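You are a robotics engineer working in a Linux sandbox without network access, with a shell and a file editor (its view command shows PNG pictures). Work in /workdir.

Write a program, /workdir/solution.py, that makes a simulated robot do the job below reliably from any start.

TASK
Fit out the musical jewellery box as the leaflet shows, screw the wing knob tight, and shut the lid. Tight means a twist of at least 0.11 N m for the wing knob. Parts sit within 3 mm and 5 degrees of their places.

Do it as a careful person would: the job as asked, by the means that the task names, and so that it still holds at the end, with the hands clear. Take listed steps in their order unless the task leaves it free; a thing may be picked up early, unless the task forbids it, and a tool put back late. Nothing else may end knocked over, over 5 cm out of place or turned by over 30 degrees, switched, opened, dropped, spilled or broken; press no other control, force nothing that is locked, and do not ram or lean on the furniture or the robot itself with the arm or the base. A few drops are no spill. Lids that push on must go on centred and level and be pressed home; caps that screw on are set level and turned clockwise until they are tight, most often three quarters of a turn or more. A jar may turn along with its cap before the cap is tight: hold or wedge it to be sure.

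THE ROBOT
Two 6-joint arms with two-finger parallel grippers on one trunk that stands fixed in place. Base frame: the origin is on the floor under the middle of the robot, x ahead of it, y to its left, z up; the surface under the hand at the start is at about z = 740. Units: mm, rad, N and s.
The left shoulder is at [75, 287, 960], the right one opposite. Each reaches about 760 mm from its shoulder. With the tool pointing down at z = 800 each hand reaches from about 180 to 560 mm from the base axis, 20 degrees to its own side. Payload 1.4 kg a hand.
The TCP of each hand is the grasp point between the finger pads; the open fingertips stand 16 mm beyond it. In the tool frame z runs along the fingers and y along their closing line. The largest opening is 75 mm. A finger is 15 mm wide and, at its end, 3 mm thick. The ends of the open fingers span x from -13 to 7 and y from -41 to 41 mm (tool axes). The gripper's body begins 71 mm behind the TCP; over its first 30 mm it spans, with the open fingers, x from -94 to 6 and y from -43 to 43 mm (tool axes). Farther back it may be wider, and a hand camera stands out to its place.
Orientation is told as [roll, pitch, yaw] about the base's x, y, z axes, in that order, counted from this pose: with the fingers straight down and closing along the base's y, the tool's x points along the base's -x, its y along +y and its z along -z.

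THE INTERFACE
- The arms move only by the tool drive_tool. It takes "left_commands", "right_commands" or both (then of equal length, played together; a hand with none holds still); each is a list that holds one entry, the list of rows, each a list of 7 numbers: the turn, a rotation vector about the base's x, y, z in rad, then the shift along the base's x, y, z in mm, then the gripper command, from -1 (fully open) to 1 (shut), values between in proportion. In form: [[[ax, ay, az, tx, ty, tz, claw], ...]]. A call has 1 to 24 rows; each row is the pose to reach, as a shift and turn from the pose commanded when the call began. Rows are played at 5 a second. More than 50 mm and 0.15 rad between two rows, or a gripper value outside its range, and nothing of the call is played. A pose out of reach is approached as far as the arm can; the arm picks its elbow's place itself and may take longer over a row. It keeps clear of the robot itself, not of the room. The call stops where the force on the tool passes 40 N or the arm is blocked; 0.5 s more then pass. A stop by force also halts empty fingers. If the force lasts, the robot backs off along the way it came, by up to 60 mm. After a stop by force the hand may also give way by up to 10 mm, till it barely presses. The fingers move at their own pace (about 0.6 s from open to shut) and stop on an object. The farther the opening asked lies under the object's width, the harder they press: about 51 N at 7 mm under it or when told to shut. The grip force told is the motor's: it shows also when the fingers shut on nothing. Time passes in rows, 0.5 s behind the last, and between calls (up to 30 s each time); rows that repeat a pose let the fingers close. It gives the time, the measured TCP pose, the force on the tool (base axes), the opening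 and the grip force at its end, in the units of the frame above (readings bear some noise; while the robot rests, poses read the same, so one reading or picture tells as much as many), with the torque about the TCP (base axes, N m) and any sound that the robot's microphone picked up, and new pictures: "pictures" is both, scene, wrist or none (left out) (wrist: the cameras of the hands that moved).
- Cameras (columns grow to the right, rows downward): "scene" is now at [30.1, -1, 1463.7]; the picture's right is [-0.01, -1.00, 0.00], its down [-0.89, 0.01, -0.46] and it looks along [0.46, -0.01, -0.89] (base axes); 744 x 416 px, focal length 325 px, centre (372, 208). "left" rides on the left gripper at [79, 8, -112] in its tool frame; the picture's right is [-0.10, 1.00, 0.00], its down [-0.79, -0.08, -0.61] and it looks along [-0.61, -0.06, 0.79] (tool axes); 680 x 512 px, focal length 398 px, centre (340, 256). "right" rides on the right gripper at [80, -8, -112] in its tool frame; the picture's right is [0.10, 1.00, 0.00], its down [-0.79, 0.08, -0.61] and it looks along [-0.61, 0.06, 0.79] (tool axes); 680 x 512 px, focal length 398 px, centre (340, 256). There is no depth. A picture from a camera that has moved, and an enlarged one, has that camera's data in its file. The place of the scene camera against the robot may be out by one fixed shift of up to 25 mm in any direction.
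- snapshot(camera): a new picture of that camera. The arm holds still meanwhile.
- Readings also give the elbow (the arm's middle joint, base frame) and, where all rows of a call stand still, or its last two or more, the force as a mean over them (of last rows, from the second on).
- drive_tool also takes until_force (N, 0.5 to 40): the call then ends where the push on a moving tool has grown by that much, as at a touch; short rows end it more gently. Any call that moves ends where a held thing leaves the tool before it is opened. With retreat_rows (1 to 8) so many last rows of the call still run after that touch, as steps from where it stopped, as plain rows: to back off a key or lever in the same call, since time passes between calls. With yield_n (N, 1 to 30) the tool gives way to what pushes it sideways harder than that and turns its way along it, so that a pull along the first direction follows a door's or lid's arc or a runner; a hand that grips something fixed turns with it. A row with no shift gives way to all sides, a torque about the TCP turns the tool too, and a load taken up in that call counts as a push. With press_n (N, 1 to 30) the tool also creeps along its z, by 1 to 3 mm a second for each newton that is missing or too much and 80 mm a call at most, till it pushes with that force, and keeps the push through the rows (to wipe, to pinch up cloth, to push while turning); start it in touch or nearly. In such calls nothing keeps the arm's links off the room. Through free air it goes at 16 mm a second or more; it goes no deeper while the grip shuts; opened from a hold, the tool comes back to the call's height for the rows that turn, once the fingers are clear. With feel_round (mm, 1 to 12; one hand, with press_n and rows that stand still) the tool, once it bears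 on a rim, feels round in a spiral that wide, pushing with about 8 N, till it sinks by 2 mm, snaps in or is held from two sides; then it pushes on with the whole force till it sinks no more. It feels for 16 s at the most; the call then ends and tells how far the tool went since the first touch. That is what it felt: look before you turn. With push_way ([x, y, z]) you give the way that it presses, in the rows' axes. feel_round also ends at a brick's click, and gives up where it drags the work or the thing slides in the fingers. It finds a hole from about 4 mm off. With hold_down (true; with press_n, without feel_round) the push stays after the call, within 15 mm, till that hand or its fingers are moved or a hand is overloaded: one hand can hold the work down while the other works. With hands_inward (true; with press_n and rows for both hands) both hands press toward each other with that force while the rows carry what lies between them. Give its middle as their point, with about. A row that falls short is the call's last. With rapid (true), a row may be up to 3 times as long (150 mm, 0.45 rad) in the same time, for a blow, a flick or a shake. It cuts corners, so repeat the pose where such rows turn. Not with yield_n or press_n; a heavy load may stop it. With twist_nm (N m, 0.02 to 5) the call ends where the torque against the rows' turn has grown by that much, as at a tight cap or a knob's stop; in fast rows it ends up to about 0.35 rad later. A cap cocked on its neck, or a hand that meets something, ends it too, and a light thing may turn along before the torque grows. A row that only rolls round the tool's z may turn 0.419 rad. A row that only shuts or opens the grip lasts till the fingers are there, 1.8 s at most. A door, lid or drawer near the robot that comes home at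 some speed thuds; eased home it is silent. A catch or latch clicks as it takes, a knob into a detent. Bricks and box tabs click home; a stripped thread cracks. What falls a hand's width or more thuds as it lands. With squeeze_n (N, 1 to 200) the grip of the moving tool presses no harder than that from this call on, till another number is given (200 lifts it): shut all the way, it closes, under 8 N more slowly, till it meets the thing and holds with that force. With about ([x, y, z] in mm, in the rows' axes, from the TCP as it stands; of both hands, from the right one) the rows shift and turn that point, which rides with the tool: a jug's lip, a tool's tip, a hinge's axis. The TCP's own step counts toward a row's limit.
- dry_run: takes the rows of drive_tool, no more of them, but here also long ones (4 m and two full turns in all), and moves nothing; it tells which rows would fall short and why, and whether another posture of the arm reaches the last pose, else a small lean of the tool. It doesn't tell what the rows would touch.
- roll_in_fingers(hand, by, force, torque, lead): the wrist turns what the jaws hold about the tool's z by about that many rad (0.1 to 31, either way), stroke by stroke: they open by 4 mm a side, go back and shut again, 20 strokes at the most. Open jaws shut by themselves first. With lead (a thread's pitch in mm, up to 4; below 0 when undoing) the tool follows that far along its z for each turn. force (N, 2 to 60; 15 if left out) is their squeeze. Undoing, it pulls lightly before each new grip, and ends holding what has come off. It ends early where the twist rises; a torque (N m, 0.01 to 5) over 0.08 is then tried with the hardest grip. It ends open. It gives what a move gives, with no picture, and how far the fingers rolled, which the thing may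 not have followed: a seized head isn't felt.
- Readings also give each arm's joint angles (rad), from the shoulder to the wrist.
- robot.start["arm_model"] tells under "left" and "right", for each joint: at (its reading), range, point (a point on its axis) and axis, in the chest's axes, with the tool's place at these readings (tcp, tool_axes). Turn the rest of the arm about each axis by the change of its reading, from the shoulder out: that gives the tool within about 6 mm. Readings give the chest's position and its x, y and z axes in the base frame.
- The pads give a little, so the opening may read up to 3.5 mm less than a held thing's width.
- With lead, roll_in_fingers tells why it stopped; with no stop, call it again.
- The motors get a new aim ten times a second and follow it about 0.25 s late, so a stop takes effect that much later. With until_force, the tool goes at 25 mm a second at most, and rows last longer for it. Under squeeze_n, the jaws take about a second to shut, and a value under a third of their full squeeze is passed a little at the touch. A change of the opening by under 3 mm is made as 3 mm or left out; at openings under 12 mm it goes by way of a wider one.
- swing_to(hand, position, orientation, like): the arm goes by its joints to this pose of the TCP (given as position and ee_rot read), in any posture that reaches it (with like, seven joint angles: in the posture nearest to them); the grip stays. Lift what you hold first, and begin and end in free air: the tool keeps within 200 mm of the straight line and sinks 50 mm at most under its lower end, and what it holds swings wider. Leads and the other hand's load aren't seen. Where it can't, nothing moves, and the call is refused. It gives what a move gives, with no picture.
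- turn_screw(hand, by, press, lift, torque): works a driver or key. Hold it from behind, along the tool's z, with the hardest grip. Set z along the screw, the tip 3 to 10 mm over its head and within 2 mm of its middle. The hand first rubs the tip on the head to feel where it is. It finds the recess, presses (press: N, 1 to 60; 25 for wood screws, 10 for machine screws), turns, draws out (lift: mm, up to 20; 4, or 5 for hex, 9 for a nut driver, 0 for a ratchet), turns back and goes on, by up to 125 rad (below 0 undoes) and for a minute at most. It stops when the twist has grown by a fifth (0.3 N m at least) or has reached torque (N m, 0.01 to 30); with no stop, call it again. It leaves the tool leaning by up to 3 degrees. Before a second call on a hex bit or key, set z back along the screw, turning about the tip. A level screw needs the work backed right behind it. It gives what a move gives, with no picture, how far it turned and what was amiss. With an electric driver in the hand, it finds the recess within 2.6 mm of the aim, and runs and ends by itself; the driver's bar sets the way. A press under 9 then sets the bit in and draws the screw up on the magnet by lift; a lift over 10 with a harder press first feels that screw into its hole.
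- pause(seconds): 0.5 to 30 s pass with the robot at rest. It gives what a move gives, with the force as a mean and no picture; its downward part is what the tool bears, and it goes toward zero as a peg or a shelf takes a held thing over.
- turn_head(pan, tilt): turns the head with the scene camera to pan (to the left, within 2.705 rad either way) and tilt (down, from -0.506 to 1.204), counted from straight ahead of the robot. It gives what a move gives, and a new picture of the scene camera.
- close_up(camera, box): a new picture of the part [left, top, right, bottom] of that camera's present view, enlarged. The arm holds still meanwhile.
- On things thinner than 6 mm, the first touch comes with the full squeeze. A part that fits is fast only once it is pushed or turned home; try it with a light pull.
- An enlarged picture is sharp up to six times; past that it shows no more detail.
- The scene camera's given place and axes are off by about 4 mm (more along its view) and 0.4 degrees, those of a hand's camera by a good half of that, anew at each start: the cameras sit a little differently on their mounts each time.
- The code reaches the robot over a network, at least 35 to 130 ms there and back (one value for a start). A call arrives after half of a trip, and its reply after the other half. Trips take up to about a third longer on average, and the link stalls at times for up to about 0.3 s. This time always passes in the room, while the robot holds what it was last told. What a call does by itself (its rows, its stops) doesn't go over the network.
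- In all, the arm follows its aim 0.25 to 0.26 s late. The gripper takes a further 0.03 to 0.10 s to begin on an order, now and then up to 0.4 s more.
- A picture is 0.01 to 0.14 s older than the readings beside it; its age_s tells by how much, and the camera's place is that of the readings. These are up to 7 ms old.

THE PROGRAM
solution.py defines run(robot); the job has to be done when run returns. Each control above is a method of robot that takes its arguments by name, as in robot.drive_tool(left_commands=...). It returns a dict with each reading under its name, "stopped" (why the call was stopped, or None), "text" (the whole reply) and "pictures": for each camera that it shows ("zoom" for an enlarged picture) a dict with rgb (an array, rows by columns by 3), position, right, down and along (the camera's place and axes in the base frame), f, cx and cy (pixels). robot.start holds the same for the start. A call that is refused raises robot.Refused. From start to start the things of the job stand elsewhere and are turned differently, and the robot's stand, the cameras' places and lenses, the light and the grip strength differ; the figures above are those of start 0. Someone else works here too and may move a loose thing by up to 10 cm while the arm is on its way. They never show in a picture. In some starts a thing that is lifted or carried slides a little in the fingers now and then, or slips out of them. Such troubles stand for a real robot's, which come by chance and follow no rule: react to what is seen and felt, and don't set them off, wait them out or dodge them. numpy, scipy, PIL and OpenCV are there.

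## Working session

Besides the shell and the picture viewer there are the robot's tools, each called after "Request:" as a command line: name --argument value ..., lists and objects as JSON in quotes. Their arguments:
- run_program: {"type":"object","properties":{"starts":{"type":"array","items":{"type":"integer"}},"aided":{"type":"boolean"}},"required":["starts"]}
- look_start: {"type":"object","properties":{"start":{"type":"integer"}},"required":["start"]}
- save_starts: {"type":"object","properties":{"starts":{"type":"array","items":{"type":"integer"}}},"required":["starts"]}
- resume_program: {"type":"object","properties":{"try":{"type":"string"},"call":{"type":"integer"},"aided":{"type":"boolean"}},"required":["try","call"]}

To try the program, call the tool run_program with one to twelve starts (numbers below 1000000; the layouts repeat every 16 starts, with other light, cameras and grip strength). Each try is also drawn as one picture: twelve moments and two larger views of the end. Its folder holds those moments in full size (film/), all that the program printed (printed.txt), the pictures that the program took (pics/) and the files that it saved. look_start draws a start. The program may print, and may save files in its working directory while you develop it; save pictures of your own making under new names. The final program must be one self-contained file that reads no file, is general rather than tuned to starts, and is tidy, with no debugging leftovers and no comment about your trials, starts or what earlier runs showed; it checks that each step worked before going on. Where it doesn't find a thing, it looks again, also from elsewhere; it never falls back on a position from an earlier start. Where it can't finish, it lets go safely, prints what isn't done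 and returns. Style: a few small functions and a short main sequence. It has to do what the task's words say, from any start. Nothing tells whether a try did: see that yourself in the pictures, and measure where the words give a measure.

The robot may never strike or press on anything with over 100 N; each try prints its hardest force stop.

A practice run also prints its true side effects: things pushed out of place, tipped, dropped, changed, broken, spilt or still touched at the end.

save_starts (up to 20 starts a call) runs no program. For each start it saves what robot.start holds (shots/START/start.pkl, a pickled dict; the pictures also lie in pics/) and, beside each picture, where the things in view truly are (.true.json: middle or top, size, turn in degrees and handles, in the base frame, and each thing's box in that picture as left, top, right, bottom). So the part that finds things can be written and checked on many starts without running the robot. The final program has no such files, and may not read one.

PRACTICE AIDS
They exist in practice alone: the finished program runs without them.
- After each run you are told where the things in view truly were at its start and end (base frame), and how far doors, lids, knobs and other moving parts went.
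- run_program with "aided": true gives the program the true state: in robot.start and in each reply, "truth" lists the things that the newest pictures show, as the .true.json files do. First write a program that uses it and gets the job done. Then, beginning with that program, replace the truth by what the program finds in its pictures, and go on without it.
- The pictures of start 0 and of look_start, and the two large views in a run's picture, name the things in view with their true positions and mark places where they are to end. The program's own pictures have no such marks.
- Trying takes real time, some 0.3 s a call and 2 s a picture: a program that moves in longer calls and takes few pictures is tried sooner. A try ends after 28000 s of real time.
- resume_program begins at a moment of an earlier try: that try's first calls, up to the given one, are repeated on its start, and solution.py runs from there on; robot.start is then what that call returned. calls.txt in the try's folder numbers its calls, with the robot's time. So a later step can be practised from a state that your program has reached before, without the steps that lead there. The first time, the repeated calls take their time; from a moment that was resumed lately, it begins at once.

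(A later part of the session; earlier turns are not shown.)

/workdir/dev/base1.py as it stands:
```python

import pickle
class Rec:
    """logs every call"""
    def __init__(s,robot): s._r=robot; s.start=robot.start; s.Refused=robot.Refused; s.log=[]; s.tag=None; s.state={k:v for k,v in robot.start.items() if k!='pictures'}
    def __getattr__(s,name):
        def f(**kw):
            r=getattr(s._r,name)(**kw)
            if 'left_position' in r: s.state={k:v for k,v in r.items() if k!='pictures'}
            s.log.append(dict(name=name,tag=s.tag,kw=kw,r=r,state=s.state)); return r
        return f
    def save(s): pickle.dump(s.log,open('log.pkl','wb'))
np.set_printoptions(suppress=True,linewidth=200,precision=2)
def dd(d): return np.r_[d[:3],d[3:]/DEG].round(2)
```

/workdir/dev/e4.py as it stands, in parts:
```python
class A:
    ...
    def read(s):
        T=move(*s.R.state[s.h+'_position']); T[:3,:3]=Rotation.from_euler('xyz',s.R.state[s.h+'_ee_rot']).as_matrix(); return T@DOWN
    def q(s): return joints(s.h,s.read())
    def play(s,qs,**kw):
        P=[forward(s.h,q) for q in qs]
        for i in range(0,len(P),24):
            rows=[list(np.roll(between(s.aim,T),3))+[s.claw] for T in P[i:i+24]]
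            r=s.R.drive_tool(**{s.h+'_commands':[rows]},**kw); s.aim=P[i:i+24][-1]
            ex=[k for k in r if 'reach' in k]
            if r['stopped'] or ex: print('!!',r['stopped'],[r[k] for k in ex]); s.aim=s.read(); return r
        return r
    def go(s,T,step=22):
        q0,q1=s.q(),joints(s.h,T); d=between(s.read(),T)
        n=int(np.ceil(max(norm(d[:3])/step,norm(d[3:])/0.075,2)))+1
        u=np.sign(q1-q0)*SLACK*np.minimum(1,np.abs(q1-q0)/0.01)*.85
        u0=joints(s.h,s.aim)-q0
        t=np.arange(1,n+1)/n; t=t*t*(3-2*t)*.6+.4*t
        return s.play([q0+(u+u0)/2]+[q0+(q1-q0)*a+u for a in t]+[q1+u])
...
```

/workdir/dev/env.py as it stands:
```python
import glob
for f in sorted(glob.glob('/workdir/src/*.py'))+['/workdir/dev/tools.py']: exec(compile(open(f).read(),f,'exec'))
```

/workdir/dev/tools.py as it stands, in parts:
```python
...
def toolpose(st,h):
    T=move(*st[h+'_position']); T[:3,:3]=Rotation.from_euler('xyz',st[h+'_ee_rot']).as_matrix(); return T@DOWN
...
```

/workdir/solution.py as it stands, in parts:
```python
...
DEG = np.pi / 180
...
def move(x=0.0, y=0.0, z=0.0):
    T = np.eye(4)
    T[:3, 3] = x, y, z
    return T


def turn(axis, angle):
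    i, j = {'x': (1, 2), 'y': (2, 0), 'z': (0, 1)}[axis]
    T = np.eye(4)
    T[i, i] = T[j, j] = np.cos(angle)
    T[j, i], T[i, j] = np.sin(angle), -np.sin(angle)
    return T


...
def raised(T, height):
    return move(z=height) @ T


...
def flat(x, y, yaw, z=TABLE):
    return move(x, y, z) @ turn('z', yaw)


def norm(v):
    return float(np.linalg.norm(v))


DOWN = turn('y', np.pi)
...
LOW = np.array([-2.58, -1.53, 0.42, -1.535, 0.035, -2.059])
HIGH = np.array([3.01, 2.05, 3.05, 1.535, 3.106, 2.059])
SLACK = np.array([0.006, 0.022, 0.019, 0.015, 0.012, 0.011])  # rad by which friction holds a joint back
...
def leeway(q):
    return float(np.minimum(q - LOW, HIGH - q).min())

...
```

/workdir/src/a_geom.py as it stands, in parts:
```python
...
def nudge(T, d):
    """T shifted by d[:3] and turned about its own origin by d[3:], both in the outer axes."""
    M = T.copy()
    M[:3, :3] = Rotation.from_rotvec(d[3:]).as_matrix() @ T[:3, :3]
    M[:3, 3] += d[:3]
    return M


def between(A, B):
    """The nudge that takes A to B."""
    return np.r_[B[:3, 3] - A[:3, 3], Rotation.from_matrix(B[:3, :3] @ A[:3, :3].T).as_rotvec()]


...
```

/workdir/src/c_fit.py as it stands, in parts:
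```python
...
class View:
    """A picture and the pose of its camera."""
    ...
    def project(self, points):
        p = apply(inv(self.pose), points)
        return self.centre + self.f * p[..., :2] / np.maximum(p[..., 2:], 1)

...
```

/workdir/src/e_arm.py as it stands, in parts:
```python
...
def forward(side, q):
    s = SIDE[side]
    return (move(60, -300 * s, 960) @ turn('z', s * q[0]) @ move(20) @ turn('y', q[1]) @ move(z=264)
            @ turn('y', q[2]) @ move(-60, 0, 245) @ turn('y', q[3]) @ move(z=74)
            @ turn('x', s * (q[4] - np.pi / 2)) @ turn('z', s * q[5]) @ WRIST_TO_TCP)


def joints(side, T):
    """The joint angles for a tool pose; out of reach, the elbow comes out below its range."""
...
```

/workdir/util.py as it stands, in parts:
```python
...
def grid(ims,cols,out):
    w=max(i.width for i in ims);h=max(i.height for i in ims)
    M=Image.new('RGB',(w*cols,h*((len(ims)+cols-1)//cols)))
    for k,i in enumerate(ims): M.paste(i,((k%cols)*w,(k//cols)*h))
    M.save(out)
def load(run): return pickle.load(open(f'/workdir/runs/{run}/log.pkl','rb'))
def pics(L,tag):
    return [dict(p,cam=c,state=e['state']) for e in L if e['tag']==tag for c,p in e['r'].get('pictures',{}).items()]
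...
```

View /tmp/a.png

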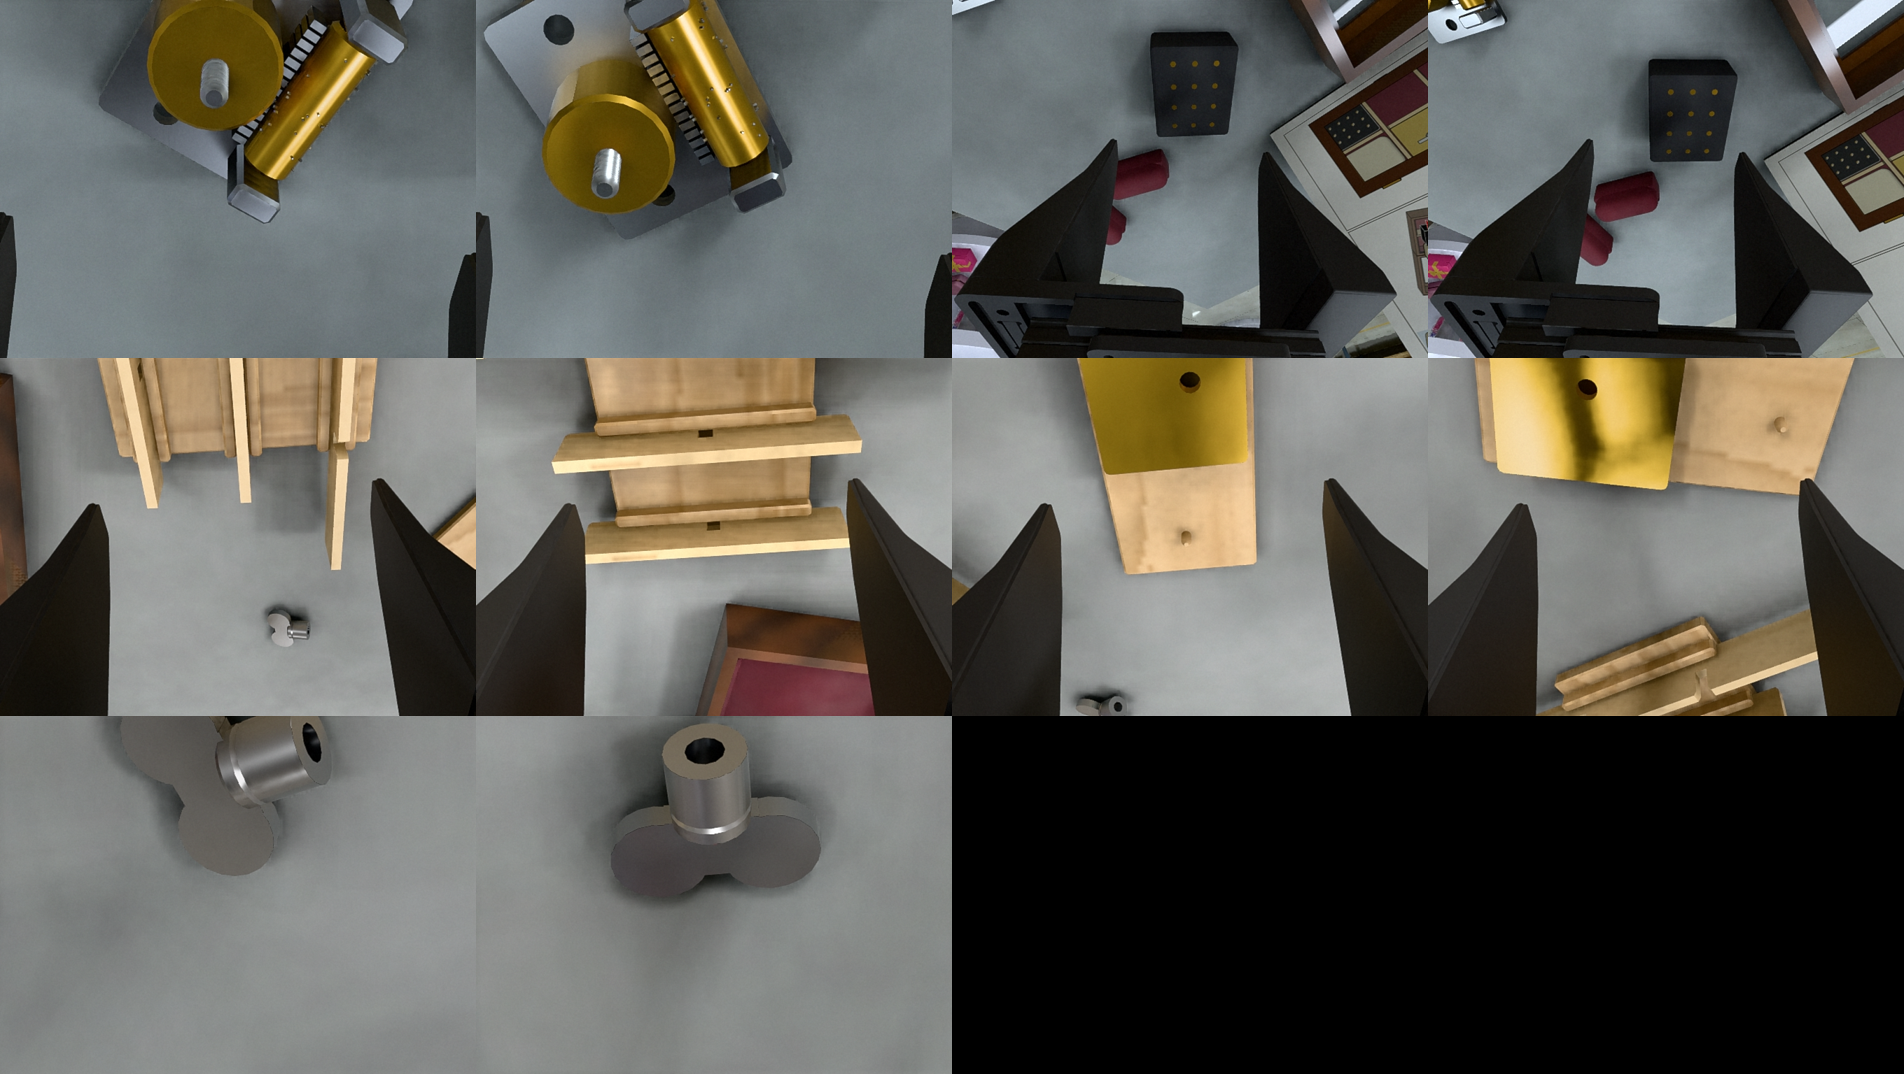

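```bash
cd /workdir && cat > /tmp/k.py <<'E'
exec(open('/workdir/dev/env.py').read())
L=load('009_start1')
def jac(h,q):
    T=forward(h,q); return np.array([between(T,forward(h,q+1e-5*e))/1e-5 for e in np.eye(6)]).T
st=pickle.load(open('shots/1/start.pkl','rb'))
aim=toolpose(st,'right'); U=[];TA=[];Q=[];TT=[];N=[]
for e in L:
    rows=e['kw']['right_commands'][0]; aim=nudge(aim,np.roll(rows[-1][:6],3))
    T=toolpose(e['state'],'right'); q=joints('right',T); u=joints('right',aim)-q
    J=jac('right',q); J[:3]/=1000
    tau=J.T@np.r_[e['state']['right_contact_force'],e['state']['right_torque']]
    U.append(u);TA.append(tau);Q.append(q);TT.append(e['state']['time']);N.append(len(rows))
U=np.array(U);TA=np.array(TA);Q=np.array(Q)
for j in range(6):
    A=np.c_[U[:,j],np.ones(len(U))]; c=np.linalg.lstsq(A,TA[:,j],rcond=None)[0]; print(j,c,np.std(A@c-TA[:,j]).round(3),np.std(TA[:,j]).round(3))
print(L[5]['r']['text'])
np.set_printoptions(precision=1)
for i in range(0,48): print(N[i],round(TT[i]-TT[i-1],2),U[i]*1000,(Q[i]-Q[i-1])*1000)
E
python3 /tmp/k.py
```

```text
0 [-21.44  -0.  ] 0.193 0.209
1 [-2.41  0.13] 0.445 0.447
2 [-54.72   0.02] 0.502 0.878
3 [16.52  0.07] 0.57 0.602
4 [-0.44 -0.  ] 0.095 0.095
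5 [-3.29  0.  ] 0.066 0.07
time: 7.7
left_position: [266.3, 49.4, 962.2]
left_ee_rot: [-0.014, 0.002, -0.012]
left_contact_force: [-0.2, 0.1, 0.2]
left_torque: [-0.02, 0.02, 0.03]
left_finger_gap: 75.1
left_finger_force: 0.0
left_joint angles: [0.782, 0.309, 0.0, 1.536, 1.286, 1.56, 0.771]
left_elbow: [130.9, 229.1, 1211.0]
right_position: [428.6, -259.3, 850.1]
right_ee_rot: [-0.005, -0.391, -0.824]
right_contact_force: [-1.3, -0.4, 1.2]
right_torque: [-0.04, 0.02, -0.03]
right_finger_gap: 75.1
right_finger_force: 0.0
right_joint angles: [0.162, 0.375, 0.0, 1.899, 0.648, 1.897, 0.951]
right_elbow: [175.0, -281.1, 1206.1]
right joints allow a turn about the tool's z of: [1.047, -3.142]
chest position: [-0.2, -0.2, 960.0]
chest axes: [[1.0, 0.0, 0.0], [0.0, 1.0, 0.0], [0.0, 0.0, 1.0]]
head pan, tilt: [-0.18, 1.136]
16 -261.6 [  7.3  15.4  15.7 -17.7  15.8  15.4] [ 122.2   62.5 -106.9  -50.   202.6  181.7]
1 0.8 [  6.3 -18.4   9.5 -20.8  16.8  14.3] [ 3.1  0.1 -1.7 -1.5  4.   6.6]
1 0.8 [ -3.2 -21.7  11.3 -16.8  13.7   4.3] [-1.8 -2.   3.1 -7.1  4.5  2.9]
1 0.8 [  2.3 -22.8 -12.4  12.2  -7.8  -8.3] [ 2.8 -0.1 -2.6  1.5 -3.3 -2.4]
1 0.7 [ -3.  -23.8  13.1   6.   -5.9  -4.6] [-2.8 -2.3  0.8  8.1  2.   0.4]
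1 0.8 [  1.6  16.2   6.5 -16.5  -9.2  -3. ] [ 3.5  0.2  0.   0.6 -0.7  0.7]
1 0.8 [ -2.3  15.3   4.5 -20.4  -7.1  -8.3] [-4.1  3.9 -1.2 -3.5 -3.  -1.3]
1 0.8 [  2.6 -17.1  12.  -15.5   9.6  -3.1] [ 3.1 -1.   2.3 -7.7  0.6 -1. ]
1 0.8 [ -1.7 -19.3 -12.2  13.6  10.2  -3.4] [-3.8  0.4 -2.2  1.   0.7  1.8]
5 1.6 [  0.   16.   15.6 -19.9   1.5  -3.7] [  3.5  14.3  17.1 -18.8  -0.1   0.7]
1 1.0 [ -2.3 -17.5   6.5 -19.3  -0.1  -9.8] [-2.9 -0.3  1.3 -7.   0.8  0. ]
1 0.8 [  0.9 -22.8 -14.3  -3.2   0.5 -10.9] [ 4.9  1.  -0.7 -6.5 -0.5 -2.1]
1 0.7 [ -3.7 -23.3 -14.2  13.5  -0.   -6. ] [-3.3 -4.7 -1.2  2.7  0.3  0.5]
1 0.8 [-1.8 18.5 -6.7 13.2  1.5 -1.5] [-0.1 -1.8 -0.4  3.6 -1.5 -1.5]
1 0.8 [-3.4 13.1 -2.5  5.5  7.8 -3.1] [ 2.5  8.3 -0.9  1.1  2.1  2.3]
18 4.2 [  4.3  17.9 -11.5   8.  -12.9 -17.1] [ 293.4  497.  -870.7  490.4 -295.  -681.5]
2 1.0 [ -1.4 -14.4  14.8 -13.  -12.3 -13.6] [ -3.5  -1.7   2.7  -1.8  -3.  -10.5]
2 1.0 [ 3.6 17.5  9.4 -9.8 -6.3  8.2] [ 3.  -1.3  7.2 -5.8  0.2  2. ]
2 1.0 [  2.4  18.7 -16.4   8.8  -4.4   3.6] [-0.6  0.8 -1.6  4.3  1.2  0.5]
2 1.0 [  0.8  17.6  -6.3 -13.3  -8.8   1.6] [  0.4   2.4 -13.3   1.5  -0.5   0.2]
2 0.9 [  2.4 -13.6  17.2 -12.8  -4.7   0.9] [-2.  -2.7  4.8 -3.1  0.3 -0.1]
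2 1.0 [ 3.9 17.7  9.6 -5.5 -2.4  2.2] [ 2.  -0.8 12.1 -0.9  0.1 -1.7]
2 1.0 [  1.7  18.  -15.7   9.4  -1.3   0.8] [ 0.3  2.  -4.1  2.1  0.   0.3]
2 1.0 [  1.4   8.  -10.3   2.9  -0.    0.1] [-0.6  1.  -8.2  1.8 -0.6  0.2]
6 1.8 [  1.1  17.6  11.4 -11.   -1.5   2.4] [ -0.7  -2.3  31.2 -31.8   0.8   0.2]
2 1.0 [  3.1  20.  -13.1  10.2  -8.9   1.2] [ 2.   4.5 -4.5  1.9 -0.5  0. ]
2 1.1 [-1.  24.  -9.6  6.9 -4.4  0.7] [-4.1 -1.2  3.1 -1.8 -0.  -0.1]
2 1.0 [  3.5  20.  -15.9   8.5  -1.6   1.5] [ 3.5 10.2 -0.4  3.5 -0.6 -1.2]
2 1.0 [  1.8 -20.7 -18.3  -9.1  -1.4   7. ] [-0.   0.  -2.1 -3.   0.6  2.8]
2 0.9 [  1.3 -29.2 -12.    6.5  -0.7   6. ] [-0.4  1.  -7.1  5.1  0.  -2.5]
10 2.6 [  7.8 -24.6  14.4 -19.  -10.3 -13.7] [  88.9 -467.3  776.4 -594.   -37.3 -275.4]
1 0.8 [  7.5 -30.1 -13.7 -19.5  -7.  -12.8] [ 2.6  0.2 -1.2 -5.   1.9 -4.9]
1 0.8 [  4.4 -30.8  -6.9 -15.6  -9.1  -2.3] [-0.6 -7.1  0.1 -5.  -1.1 -4.1]
1 0.8 [ 4.8 16.1 -3.1 11.8 -5.7 11.7] [ 0.2  0.2 -0.3  2.1  1.1  0.2]
1 0.8 [ 3.8 18.1 -2.2 13.8 -7.3 14.5] [-1.4  0.9  0.7 -0.5 -3.   2.4]
1 0.8 [  4.5   7.7 -12.6  15.1  -4.4  10.1] [ 1.   1.3 -1.6  2.2  0.7  6.4]
1 0.7 [  5.5 -15.3  -7.9   7.7  -1.3  -9.5] [-0.2 -1.4  1.6 -0.2 -0.8 -2. ]
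1 0.8 [  6.1  -7.8 -13.5   3.4   6.5  -8.8] [ 1.   0.2 -0.7  0.5  2.8 -2.8]
1 0.8 [ 2.8 -3.9 -6.8  1.7 -8.9 -6.4] [ 0.2 -0.   0.   0.  -1.1  2. ]
5 1.6 [  0.9  15.9  15.1 -18.7  -1.9  -3.8] [ -1.   16.4  15.7 -23.1   0.5   0.8]
1 0.8 [  4.4 -16.1 -15.3 -19.   -6.8  -8.6] [ 0.6 -1.8  1.  -5.1 -2.6 -1.2]
1 0.8 [  3.  -16.8 -17.4  -7.4   8.   -3.6] [-0.8 -0.1  0.2 -2.1  1.7 -0.7]
1 0.8 [  3.9 -19.3 -21.3  11.    3.5  -3. ] [ 1.3 -0.5 -0.1  0.6  0.5  1.2]
1 0.8 [  2.  -10.2 -23.9   4.8   1.8  -1.4] [-0.   0.6 -1.3  0.7 -0.  -0. ]
1 0.7 [  1.4 -16.5 -19.2   2.2   0.4  -2.2] [-0.4  0.3 -5.5  0.2  0.5  1.5]
15 3.6 [ -6.4  25.  -24.4  15.9 -12.  -15.8] [-608.7   77.  -169.2  197.9 -140.1 -431.2]
2 1.0 [ -6.9  24.4 -25.5  15.3 -11.4 -16.8] [-0.6  6.2 -6.3  3.4 -2.3 -4.8]
2 1.0 [ -8.7  11.  -17.3   3.6  -8.3 -10.2] [ 1.2  1.2 -9.9  4.   2.6  1.8]
```

```bash
cd /workdir && cat > dev/e5.py <<'E'
def run(robot):
    R=Rec(robot); rec=[]
    try:
        a=A(R,'right')
        T=flat(430,-120,.2,850)@DOWN; a.go(T); q0=joints('right',T)
        seq=np.r_[np.arange(0,1.6,.08),np.arange(1.6,-1.6,-.08),np.arange(-1.6,1.3,.08),[1.3]*4,[-.5,-.6,-.7,-.8,-.9,.5,.6,.7,.8,.9,1,1.1,1.2,0,0,0,0,-1.2,-1.2,0,0,1.2,1.2,0,0,-1.2,1.2,-1.2,1.2,-1.1,1.1,-1,1,-.9,.9,-.8,.8,-.7,.7,-.6,.6,0]]
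        for s in seq:
            a.play([q0+s*SLACK]); rec.append((s,a.q()-q0,np.delete(R.state['right_joint angles'],2)-q0,between(T,a.read())))
    finally: R.save(); pickle.dump(rec,open('rec.pkl','wb'))
E
cat src/*.py dev/base1.py <(sed '/^def run/,$d' dev/e4.py) dev/e5.py > solution.py
```

```text
(no output)
```

Request:
run_program --starts '[1]'

```text
start 1: the program ran to its end; ended at 118 s after 144 calls; force stops 0; side effects: none; picture: runs/010_start1/film.png
truly, at the start (base frame, mm): jewellery box middle [396.0, -146.0, 757.0], turned -88.0 degrees; long divider middle [308.0, 95.0, 761.0], turned 4.0 degrees; short divider middle [311.0, 50.0, 761.0], turned 4.0 degrees; short divider middle [314.0, 5.0, 761.0], turned 4.0 degrees; music movement middle [377.0, -442.0, 757.0], turned 125.0 degrees; movement cover middle [295.0, 251.0, 756.0], turned 24.0 degrees; ring roll middle [254.0, -191.0, 757.0], turned -143.0 degrees; ring roll middle [243.0, -56.0, 757.0], turned 59.0 degrees; ring roll middle [198.0, -496.0, 757.0], turned -44.0 degrees; watch pillow middle [405.0, -341.0, 757.0], turned 46.0 degrees; watch pillow middle [251.0, -401.0, 757.0], turned 40.0 degrees; earring pad middle [512.0, -415.0, 755.0], turned -5.0 degrees; wing knob middle [515.0, 143.0, 746.0], turned -45.0 degrees; divider rack middle [311.0, 50.0, 748.0], turned -86.0 degrees; parts rest middle [318.0, 261.0, 747.0], turned 24.0 degrees; jewellery box glass lid middle [530.0, -141.0, 753.0], turned to 180.0 degrees (shut 0.0, open 180.0)
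truly, at the end (base frame, mm): jewellery box middle [396.0, -146.0, 757.0], turned -88.0 degrees; long divider middle [308.0, 95.0, 761.0], turned 4.0 degrees; short divider middle [311.0, 50.0, 761.0], turned 4.0 degrees; short divider middle [314.0, 5.0, 761.0], turned 4.0 degrees; movement cover middle [295.0, 251.0, 756.0], turned 24.0 degrees; ring roll middle [254.0, -191.0, 757.0], turned -143.0 degrees; ring roll middle [243.0, -56.0, 757.0], turned 59.0 degrees; ring roll middle [198.0, -496.0, 757.0], turned -44.0 degrees; watch pillow middle [405.0, -341.0, 757.0], turned 46.0 degrees; wing knob middle [515.0, 143.0, 746.0], turned -45.0 degrees; jewellery box glass lid middle [530.0, -141.0, 753.0], turned to 180.0 degrees (shut 0.0, open 180.0); divider rack middle [311.0, 50.0, 748.0], turned -86.0 degrees; leaflet middle [724.0, -114.0, 873.0], turned -94.0 degrees; parts rest middle [318.0, 261.0, 747.0], turned 24.0 degrees; card drawer middle [338.0, 454.0, 755.0], turned -87.0 degrees
truly, parts that move: jewellery box glass lid turns from 0 (shut) to 180 (open) degrees: 180 at the start, 180 to 180 on the way, 180 at the end
```

```bash
cd /workdir && cat > /tmp/k.py <<'E'
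exec(open('/workdir/dev/env.py').read())
rec=pickle.load(open('runs/010_start1/rec.pkl','rb'))
im=np.full((900,1500,3),255,np.uint8)
for j in range(6):
    y0=75+150*j
    for col,vals in (((200,200,200),[r[0]*SLACK[j] for r in rec]),((255,0,0),[r[1][j] for r in rec]),((0,0,255),[r[2][j] for r in rec])):
        k=70/1.6/SLACK[j]
        p=np.array([(20+10*i,y0-v*k) for i,v in enumerate(vals)],np.int32); cv2.polylines(im,[p],False,col,1,cv2.LINE_AA)
    cv2.line(im,(0,y0),(1500,y0),(0,160,0))
Image.fromarray(im).save('/tmp/a.png')
E
python3 /tmp/k.py
```

```text
(no output)
```

View /tmp/a.png

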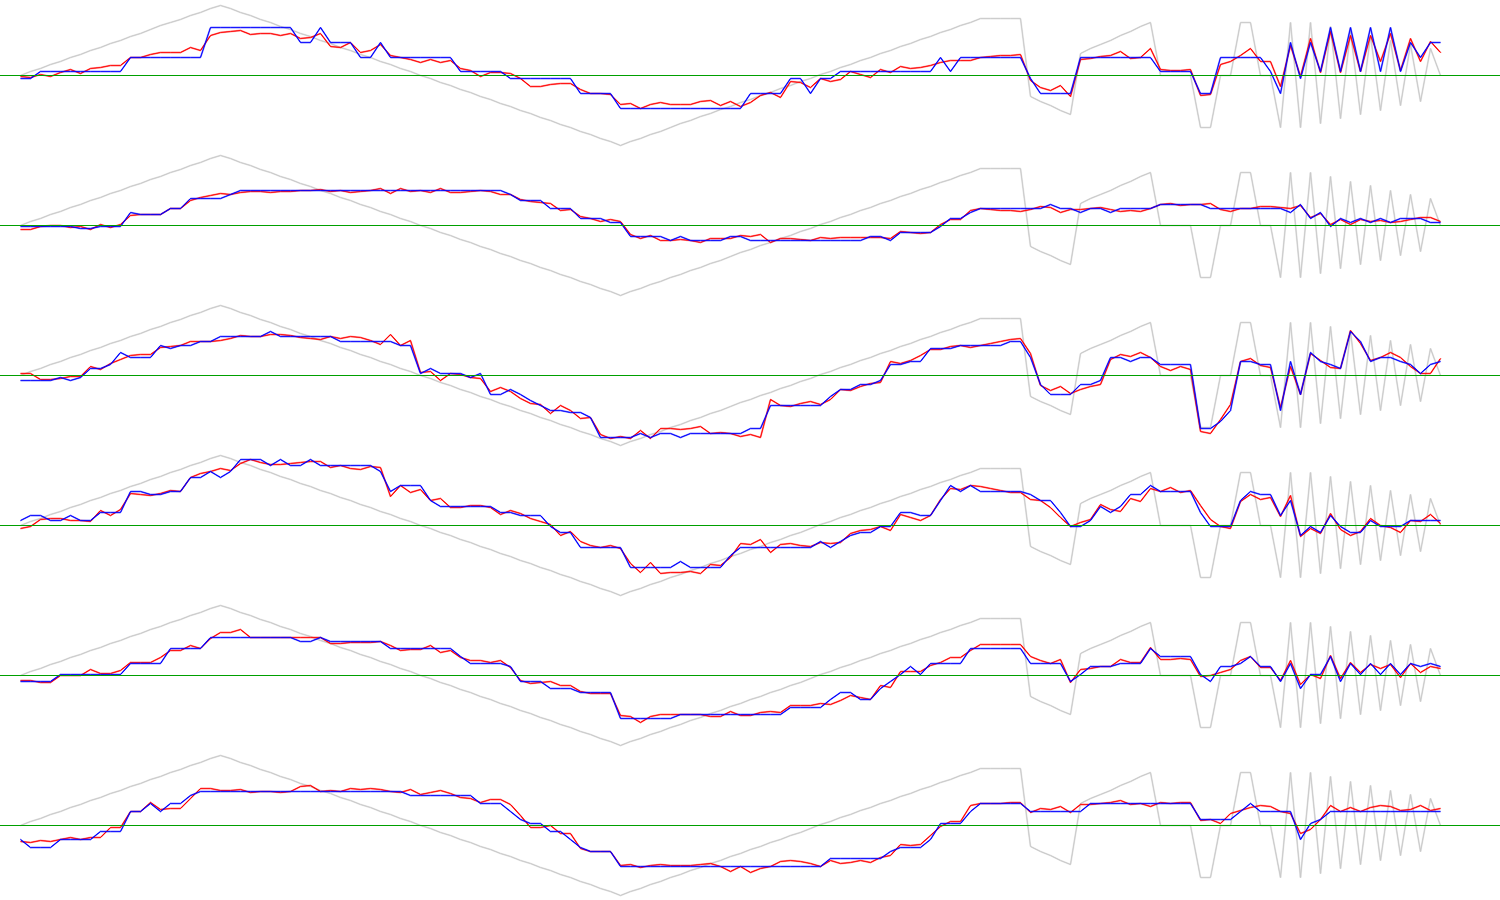

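```bash
cd /workdir && ls -la --time-style=full-iso runs/005_start{8,9,15} runs/010_start1 runs/008_start* | grep -v '^total' | awk '{print $7,$9}' | head -70 | paste -sd' '; ls -la --time-style=full-iso runs | awk '{print $7,$9}' | paste -sd' '; head -5 runs/010_start1/calls.txt; tail -3 runs/008_start0/calls.txt
```

```text
  12:46:03.750971437 . 13:11:26.527027094 .. 00:00:00.000000000 calls.txt 12:46:03.742971437 film 00:00:00.000000000 film.png 12:45:59.709457149 log.pkl 12:45:59.697210849 pics 12:45:57.214971199 printed.txt 12:45:52.798249281 solution.py     12:45:47.410970840 . 13:11:26.527027094 .. 00:00:00.000000000 calls.txt 12:45:47.406970840 film 00:00:00.000000000 film.png 12:45:42.822970673 log.pkl 12:45:42.806783636 pics 12:45:40.210970577 printed.txt 12:45:36.118260065 solution.py     12:45:49.862970930 . 13:11:26.527027094 .. 00:00:00.000000000 calls.txt 12:45:49.854970930 film 00:00:00.000000000 film.png 12:45:45.761073490 log.pkl 12:45:45.749335501 pics 12:45:43.154970685 printed.txt 12:45:38.062566769 solution.py     12:57:46.898997137 . 13:11:26.527027094 .. 00:00:00.000000000 calls.txt 12:57:46.846997135 film 00:00:00.000000000 film.png 12:57:34.597485380 log.pkl 12:57:32.463621787 pics 12:56:11.726993658 printed.txt 12:56:07.766731706 solution.py     12:57:50.834997281 . 13:11:26.527027094 .. 00:00:00.000000000 calls.txt 12:57:50.778997279 film 00:00:00.000000000 film.png 12:57:37.962996810 log.pkl 12:57:35.946227840 pics 12:56:11.898993665 printed.txt 12:56:07.817375733 solution.py     13:12:50.255030154 . 13:11:26.527027094 .. 00:00:00.000000000 calls.txt 13:12:50.243030153 film 00:00:00.000000000 film.png 13:12:45.095310900 log.pkl 13:11:26.826228655 pics 13:11:26.793750587 printed.txt 13:12:45.098596420 rec.pkl 13:11:26.535599443 solution.py
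  13:11:26.527027094 . 12:55:33.192613336 .. 12:43:00.386964736 002_start1 12:43:48.558966496 003_start0 12:45:00.522969127 004_start0 12:44:59.974969106 004_start1 12:45:00.198969115 004_start2 12:45:14.202969627 004_start3 12:44:59.530969090 004_start4 12:45:14.250969628 004_start5 12:45:13.774969611 004_start6 12:45:14.606969641 004_start7 12:45:47.962970860 005_start10 12:46:03.954971445 005_start11 12:46:03.106971414 005_start12 12:45:47.442970841 005_start13 12:46:04.046971448 005_start14 12:46:03.750971437 005_start15 12:45:47.410970840 005_start8 12:45:49.862970930 005_start9 12:48:42.938977256 006_start0 12:54:34.158990092 007_start0 12:57:46.898997137 008_start0 12:57:50.834997281 008_start16 13:08:25.411020474 009_start1 13:12:50.255030154 010_start1
1 3.0 s drive_tool
2 3.8 s drive_tool
3 4.5 s drive_tool
4 5.3 s drive_tool
5 6.1 s drive_tool
123 90.3 s snapshot
124 92.1 s swing_to
125 93.2 s pause
```

```bash
cd /workdir && cat > src/f_hand.py <<'E'


class Hand:
    """One arm. Its joints stick and give, so they are aimed past their goals and the readings are trusted."""

    def __init__(self, link, side):
        self.link, self.side = link, side
        self.aim, self.claw = self.pose, -1.0
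        self.mount = np.eye(4)

    def reading(self, name):
        return self.link.state[f'{self.side}_{name}']

    @property
    def pose(self):
        T = move(*self.reading('position'))
        T[:3, :3] = Rotation.from_euler('xyz', self.reading('ee_rot')).as_matrix()
        return T @ DOWN

    @property
    def q(self):
        return joints(self.side, self.pose)

    @property
    def gap(self):
        return self.reading('finger_gap')

    def play(self, aims, **options):
        """Runs through these joint aims; tells whether the arm was let run to the end."""
        poses, last = [], self.aim
        for q in aims:
            d = between(last, forward(self.side, np.clip(q, LOW - SLACK, HIGH + SLACK)))
            n = int(max(norm(d[:3]) / 48, norm(d[3:]) / 0.145)) + 1
            poses += [nudge(last, d * (k + 1) / n) for k in range(n)]
            last = poses[-1]
        for part in np.array_split(poses, (len(poses) + 23) // 24):
            rows = [[*np.roll(between(self.aim, T), 3).tolist(), self.claw] for T in part]
            reply = self.link.call('drive_tool', **{f'{self.side}_commands': [rows]}, **options)
            self.aim = part[-1]
            if reply['stopped'] or any('reach' in key for key in reply):
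                print('!!', reply['text'][-300:])
                self.aim = self.pose
                return False
        return True

    def follow(self, path, **options):
        """Moves along a path of joint angles, leading each joint by what its friction holds back."""
        path = np.array(path)
        ahead = path[np.minimum(np.arange(len(path)) + 2, len(path) - 1)] - np.vstack([self.q, path[:-1]])
        lead = 0.85 * SLACK * np.clip(ahead / 0.002, -1, 1)
        return self.play([self.q + 0.8 * lead[0], *(path + lead), path[-1] + lead[-1]], **options)

    def glide(self, T, step=8.0, **options):
        """Goes to T along a straight line, at most step mm a row."""
        start = self.pose
        d = between(start, T)
        n = int(max(norm(d[:3]) / step, norm(d[3:]) / (0.004 * step))) + 1
        return self.follow([joints(self.side, nudge(start, d * (k + 1) / n)) for k in range(n)], **options)

    def sweep(self, T):
        """Goes to T by the joints, bowing upward so that the tool stays as high as the lower end."""
        q0, q1 = self.q, joints(self.side, T)
        floor = min(self.pose[2, 3], T[2, 3])
        probe = [forward(self.side, q) for q in np.linspace(q0, q1, 11)]
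        steps = np.array([between(A, B) for A, B in zip(probe, probe[1:])])
        n = int(10 * max(np.linalg.norm(steps[:, :3], axis=1).max() / 36,
                        np.linalg.norm(steps[:, 3:], axis=1).max() / 0.12)) + 2
        t = np.arange(1, n + 1) / n
        path = [q0 + (q1 - q0) * s for s in 0.6 * t + 0.4 * t * t * (3 - 2 * t)]
        poses = [forward(self.side, q) for q in path]
        return self.follow([joints(self.side, raised(M, max(0, floor - M[2, 3]))) for M in poses])

    def settle(self, T, within=0.7, tries=6):
        """Creeps up on T until the tool is that near, in mm across."""
        goal, push = joints(self.side, T), np.zeros(6)
        for _ in range(tries):
            d = between(self.pose, T)
            if norm(d * (1, 1, 0.4, 60, 60, 80)) < within:
                break
            q = self.q
            error, strain = goal - q, joints(self.side, self.aim) - q
            way = np.sign(error) * (np.abs(error) > within * np.array([1, 1, 1, 1.5, 2, 4]) * 1e-3)
            push = np.where(way * strain > 0.4 * SLACK, way * strain + 0.05 * SLACK, 0.5 * SLACK)
            self.play([q + way * push + np.where(way, 0.7 * error, 0.5 * strain)])

    def grip(self, gap, squeeze=200, rows=3):
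        self.claw = float(np.clip(1 - gap / 37.5, -1, 1))
        self.play([self.q + 0.3 * (joints(self.side, self.aim) - self.q)] * rows, squeeze_n=squeeze)
E
cat > dev/link.py <<'E'

import pickle
np.set_printoptions(suppress=True,linewidth=200,precision=2)
def dd(d): return np.r_[d[:3],d[3:]/DEG].round(2)
class Link:
    def __init__(s,robot): s.robot=robot; s.log=[]; s.tag=None; s.state={k:v for k,v in robot.start.items() if k!='pictures'}
    def call(s,name,**kw):
        r=getattr(s.robot,name)(**kw)
        if 'left_position' in r: s.state={k:v for k,v in r.items() if k!='pictures'}
        s.log.append(dict(name=name,tag=s.tag,kw=kw,r=r,state=s.state)); return r
    def save(s): pickle.dump(s.log,open('log.pkl','wb'))
E
cat > dev/e6.py <<'E'
CAM={'left':np.array([79,8,-112.]),'right':np.array([80,-8,-112.])}
def zoom_on(L,h,pic,P,mm):
    v=View(pic); c=v.project(np.array(P,float)); w=mm*v.f/norm(v.eye-P)/2; w=min(max(w,57),335); hh=w*512/680
    c=np.clip(c,(w,hh),(680-w,512-hh))
    L.call('close_up',camera=h,box=[float(x) for x in (c[0]-w,c[1]-hh,c[0]+w,c[1]+hh)])
def run(robot):
    L=Link(robot)
    try:
        H={s:Hand(L,s) for s in ('left','right')}
        jobs=[('right','mov',(434,-292,757),110,40),('right','pillow',(287,-101,757),120,45),('right','roll',(295,-402,757),100,40),('right','pad',(579,-244,755),120,50),
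              ('left','knob',(509,225,746),55,40),('left','cover',(365,345,756),170,55),('left','rack',(344,158,761),290,95)]
        H['left'].sweep(flat(250,400,0,1000)@DOWN)
        for h,tag,P,mm,up in jobs:
            a=H[h]; P=np.array(P,float); k=0
            if tag=='knob': H['right'].sweep(flat(250,-450,0,1000)@DOWN)
            for yaw,pitch in ((-115,0),(-70,20),(-25,0),(0,-25),(20,25),(65,0),(110,20),(150,10),(-150,10)):
                T=flat(P[0],P[1],yaw*DEG,P[2])@turn('y',-pitch*DEG)@move(z=up+18)@DOWN
                if tag=='rack': T=T@move(50)
                if leeway(joints(h,T))<0.03: continue
                L.tag=None
                if k==0:
                    a.sweep(raised(a.pose,50)); a.sweep(raised(T,50))
                a.sweep(T); L.call('pause',seconds=.5); k+=1
                pic=L.call('snapshot',camera=h)['pictures'][h]; L.tag=tag; zoom_on(L,h,pic,P,mm)
            print(tag,k)
        a=H['left']; L.tag='press'; a.sweep(raised(a.pose,40)); T=flat(470,310,0,800)@DOWN; a.sweep(T); a.grip(0)
        for z in (770,760,755,750,745,740,730,720,710,730,750,760,780):
            a.play([joints('left',raised(T,z-800))]*2); print(z,dd(between(T,a.pose)),a.reading('contact_force'),a.reading('torque'),1000*(joints('left',a.aim)-a.q))
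    finally: L.save()
E
cat src/*.py dev/link.py dev/e6.py > solution.py
```

```text
(no output)
```

Request:
run_program --starts '[0]'

```text
start 0: the program ran to its end; ended at 224 s after 187 calls; force stops 0; side effects: none; picture: runs/011_start0/film.png
truly, at the start (base frame, mm): jewellery box middle [440.0, -55.0, 757.0], turned -90.0 degrees; long divider middle [332.0, 202.0, 761.0], turned 15.0 degrees; short divider middle [344.0, 158.0, 761.0], turned 15.0 degrees; short divider middle [355.0, 115.0, 761.0], turned 15.0 degrees; music movement middle [434.0, -292.0, 757.0], turned 152.0 degrees; movement cover middle [355.0, 349.0, 756.0], turned -22.0 degrees; ring roll middle [604.0, -331.0, 757.0], turned -26.0 degrees; ring roll middle [295.0, -402.0, 757.0], turned -42.0 degrees; ring roll middle [615.0, -398.0, 757.0], turned -105.0 degrees; watch pillow middle [287.0, -101.0, 757.0], turned -46.0 degrees; watch pillow middle [425.0, -212.0, 757.0], turned 14.0 degrees; earring pad middle [579.0, -244.0, 755.0], turned -44.0 degrees; divider rack middle [344.0, 158.0, 748.0], turned -75.0 degrees; jewellery box glass lid middle [575.0, -55.0, 753.0], turned to 180.0 degrees (shut 0.0, open 180.0); parts rest middle [378.0, 339.0, 747.0], turned -22.0 degrees
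truly, at the end (base frame, mm): jewellery box middle [440.0, -55.0, 757.0], turned -90.0 degrees; long divider middle [332.0, 202.0, 761.0], turned 15.0 degrees; short divider middle [344.0, 158.0, 761.0], turned 15.0 degrees; short divider middle [355.0, 115.0, 761.0], turned 15.0 degrees; music movement middle [434.0, -292.0, 757.0], turned 152.0 degrees; movement cover middle [355.0, 349.0, 756.0], turned -22.0 degrees; ring roll middle [604.0, -331.0, 757.0], turned -26.0 degrees; ring roll middle [295.0, -402.0, 757.0], turned -42.0 degrees; ring roll middle [615.0, -398.0, 757.0], turned -105.0 degrees; watch pillow middle [287.0, -101.0, 757.0], turned -46.0 degrees; watch pillow middle [425.0, -212.0, 757.0], turned 14.0 degrees; earring pad middle [579.0, -244.0, 755.0], turned -44.0 degrees; wing knob middle [509.0, 225.0, 746.0], turned 23.0 degrees; parts rest middle [378.0, 339.0, 747.0], turned -22.0 degrees; divider rack middle [344.0, 158.0, 748.0], turned -75.0 degrees; brooch pad middle [520.0, 505.0, 751.0], turned -87.0 degrees
truly, parts that move: jewellery box glass lid turns from 0 (shut) to 180 (open) degrees: 180 at the start, 180 to 180 on the way, 180 at the end
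mov 6
pillow 6
roll 6
pad 2
!! ight_joint angles: [-0.574, 0.014, 0.0, 1.733, 1.391, 1.567, -0.578]
right_elbow: [80.0, -313.0, 1224.0]
left joints allow a turn about the tool's z of: [0.873, -1.745]
chest position: [-0.1, -0.1, 960.1]
chest axes: [[1.0, 0.0, 0.0], [0.0, 1.0, 0.0], [0.0, 0.0, 1.0]]
head pan, tilt: [-0.012, 1.087]
knob 5
cover 7
rack 6
770 [  1.     2.2  -18.3    0.4   -0.29   0.17] [-0.4, 0.7, 1.2] [0.06, 0.02, 0.0] [  2.56  22.27   9.86 -26.98  -6.89  -0.44]
760 [  4.1    1.7  -27.3    0.4   -0.8    0.12] [0.2, 0.3, 1.5] [0.02, 0.02, -0.01] [  1.27  22.44  15.72 -24.01  -6.7   -0.73]
755 [  5.1    1.5  -31.3    0.4   -1.09   0.06] [0.0, 0.2, 0.6] [0.02, 0.03, 0.0] [  0.73  26.12  14.04 -21.01  -6.59  -0.27]
750 [  5.3    1.8  -37.5    0.4   -1.03   0.12] [0.3, -0.1, 1.1] [0.04, 0.04, 0.01] [  1.46  22.74  15.16 -19.75  -6.61  -0.54]
745 [  6.3    1.7  -41.8    0.4   -1.15   0.06] [0.1, 0.3, 2.4] [0.03, 0.04, 0.0] [  1.12  22.98  18.27 -21.1   -6.56   0.11]
740 [  6.8    1.7  -44.4    0.4   -1.2    0.06] [1.7, 0.5, 5.8] [0.01, 0.05, 0.0] [  1.1   27.55  20.41 -26.81  -6.53   0.1 ]
730 [  6.7    2.2  -44.9    0.4   -1.2    0.18] [1.3, 0.3, 8.2] [-0.01, 0.08, 0.0] [  2.38  48.66  22.01 -49.52  -6.55  -0.63]
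720 [  6.5    2.3  -45.6    0.4   -1.2    0.18] [-1.0, 0.5, 11.6] [-0.01, 0.09, 0.0] [  2.61  70.61  21.03 -70.49  -6.54  -0.4 ]
710 [  6.4    2.4  -46.1    0.4   -1.2    0.18] [-3.9, -0.9, 17.1] [-0.02, 0.1, 0.0] [  2.83  93.38  19.24 -91.47  -6.54  -0.17]
730 [  6.6    1.9  -45.1    0.4   -1.2    0.06] [-0.4, 1.1, 10.7] [0.03, 0.04, -0.02] [  1.55  48.67  21.08 -48.6   -6.52   0.54]
750 [  6.8    1.6  -44.     0.4   -1.2    0.06] [2.7, -0.4, 2.8] [0.01, -0.01, -0.02] [ 0.88  7.41 16.46 -2.73 -6.54 -0.12]
760 [  5.8    1.5  -43.3    0.4   -1.03   0.12] [2.8, -0.4, 0.7] [0.02, -0.01, 0.01] [  0.78 -10.46   8.97  19.63  -6.62  -1.22]
780 [ -5.6    1.5  -31.6    0.28   1.49   0.11] [-0.9, -0.7, -2.1] [0.02, -0.01, -0.01] [  1.75 -25.93  -6.88   6.92  -5.56  -0.25]
```

```bash
cd /workdir && cat > /tmp/v.py <<'E'
exec(open('/workdir/dev/env.py').read())
L=load('011_start0')
for e in L:
    if e['r'].get('stopped') or any('reach' in k for k in e['r']): print(e['r']['stopped'],{k:v for k,v in e['r'].items() if 'reach' in k})
grid([Image.fromarray(p['rgb']).resize((510,384)) for t in ('mov','knob') for p in pics(L,t)],4,'/tmp/a.png')
grid([Image.fromarray(p['rgb']).resize((340,256)) for t in ('pillow','roll','pad','cover') for p in pics(L,t)],6,'/tmp/b.png')
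E
python3 /tmp/v.py
```

```text
None {'left hand out of reach, approached as far as the arm can': 'row 4 (row 4: joint 4 at its end (1 is at the shoulder); short by 17.0 mm and 0.035 rad)'}
```

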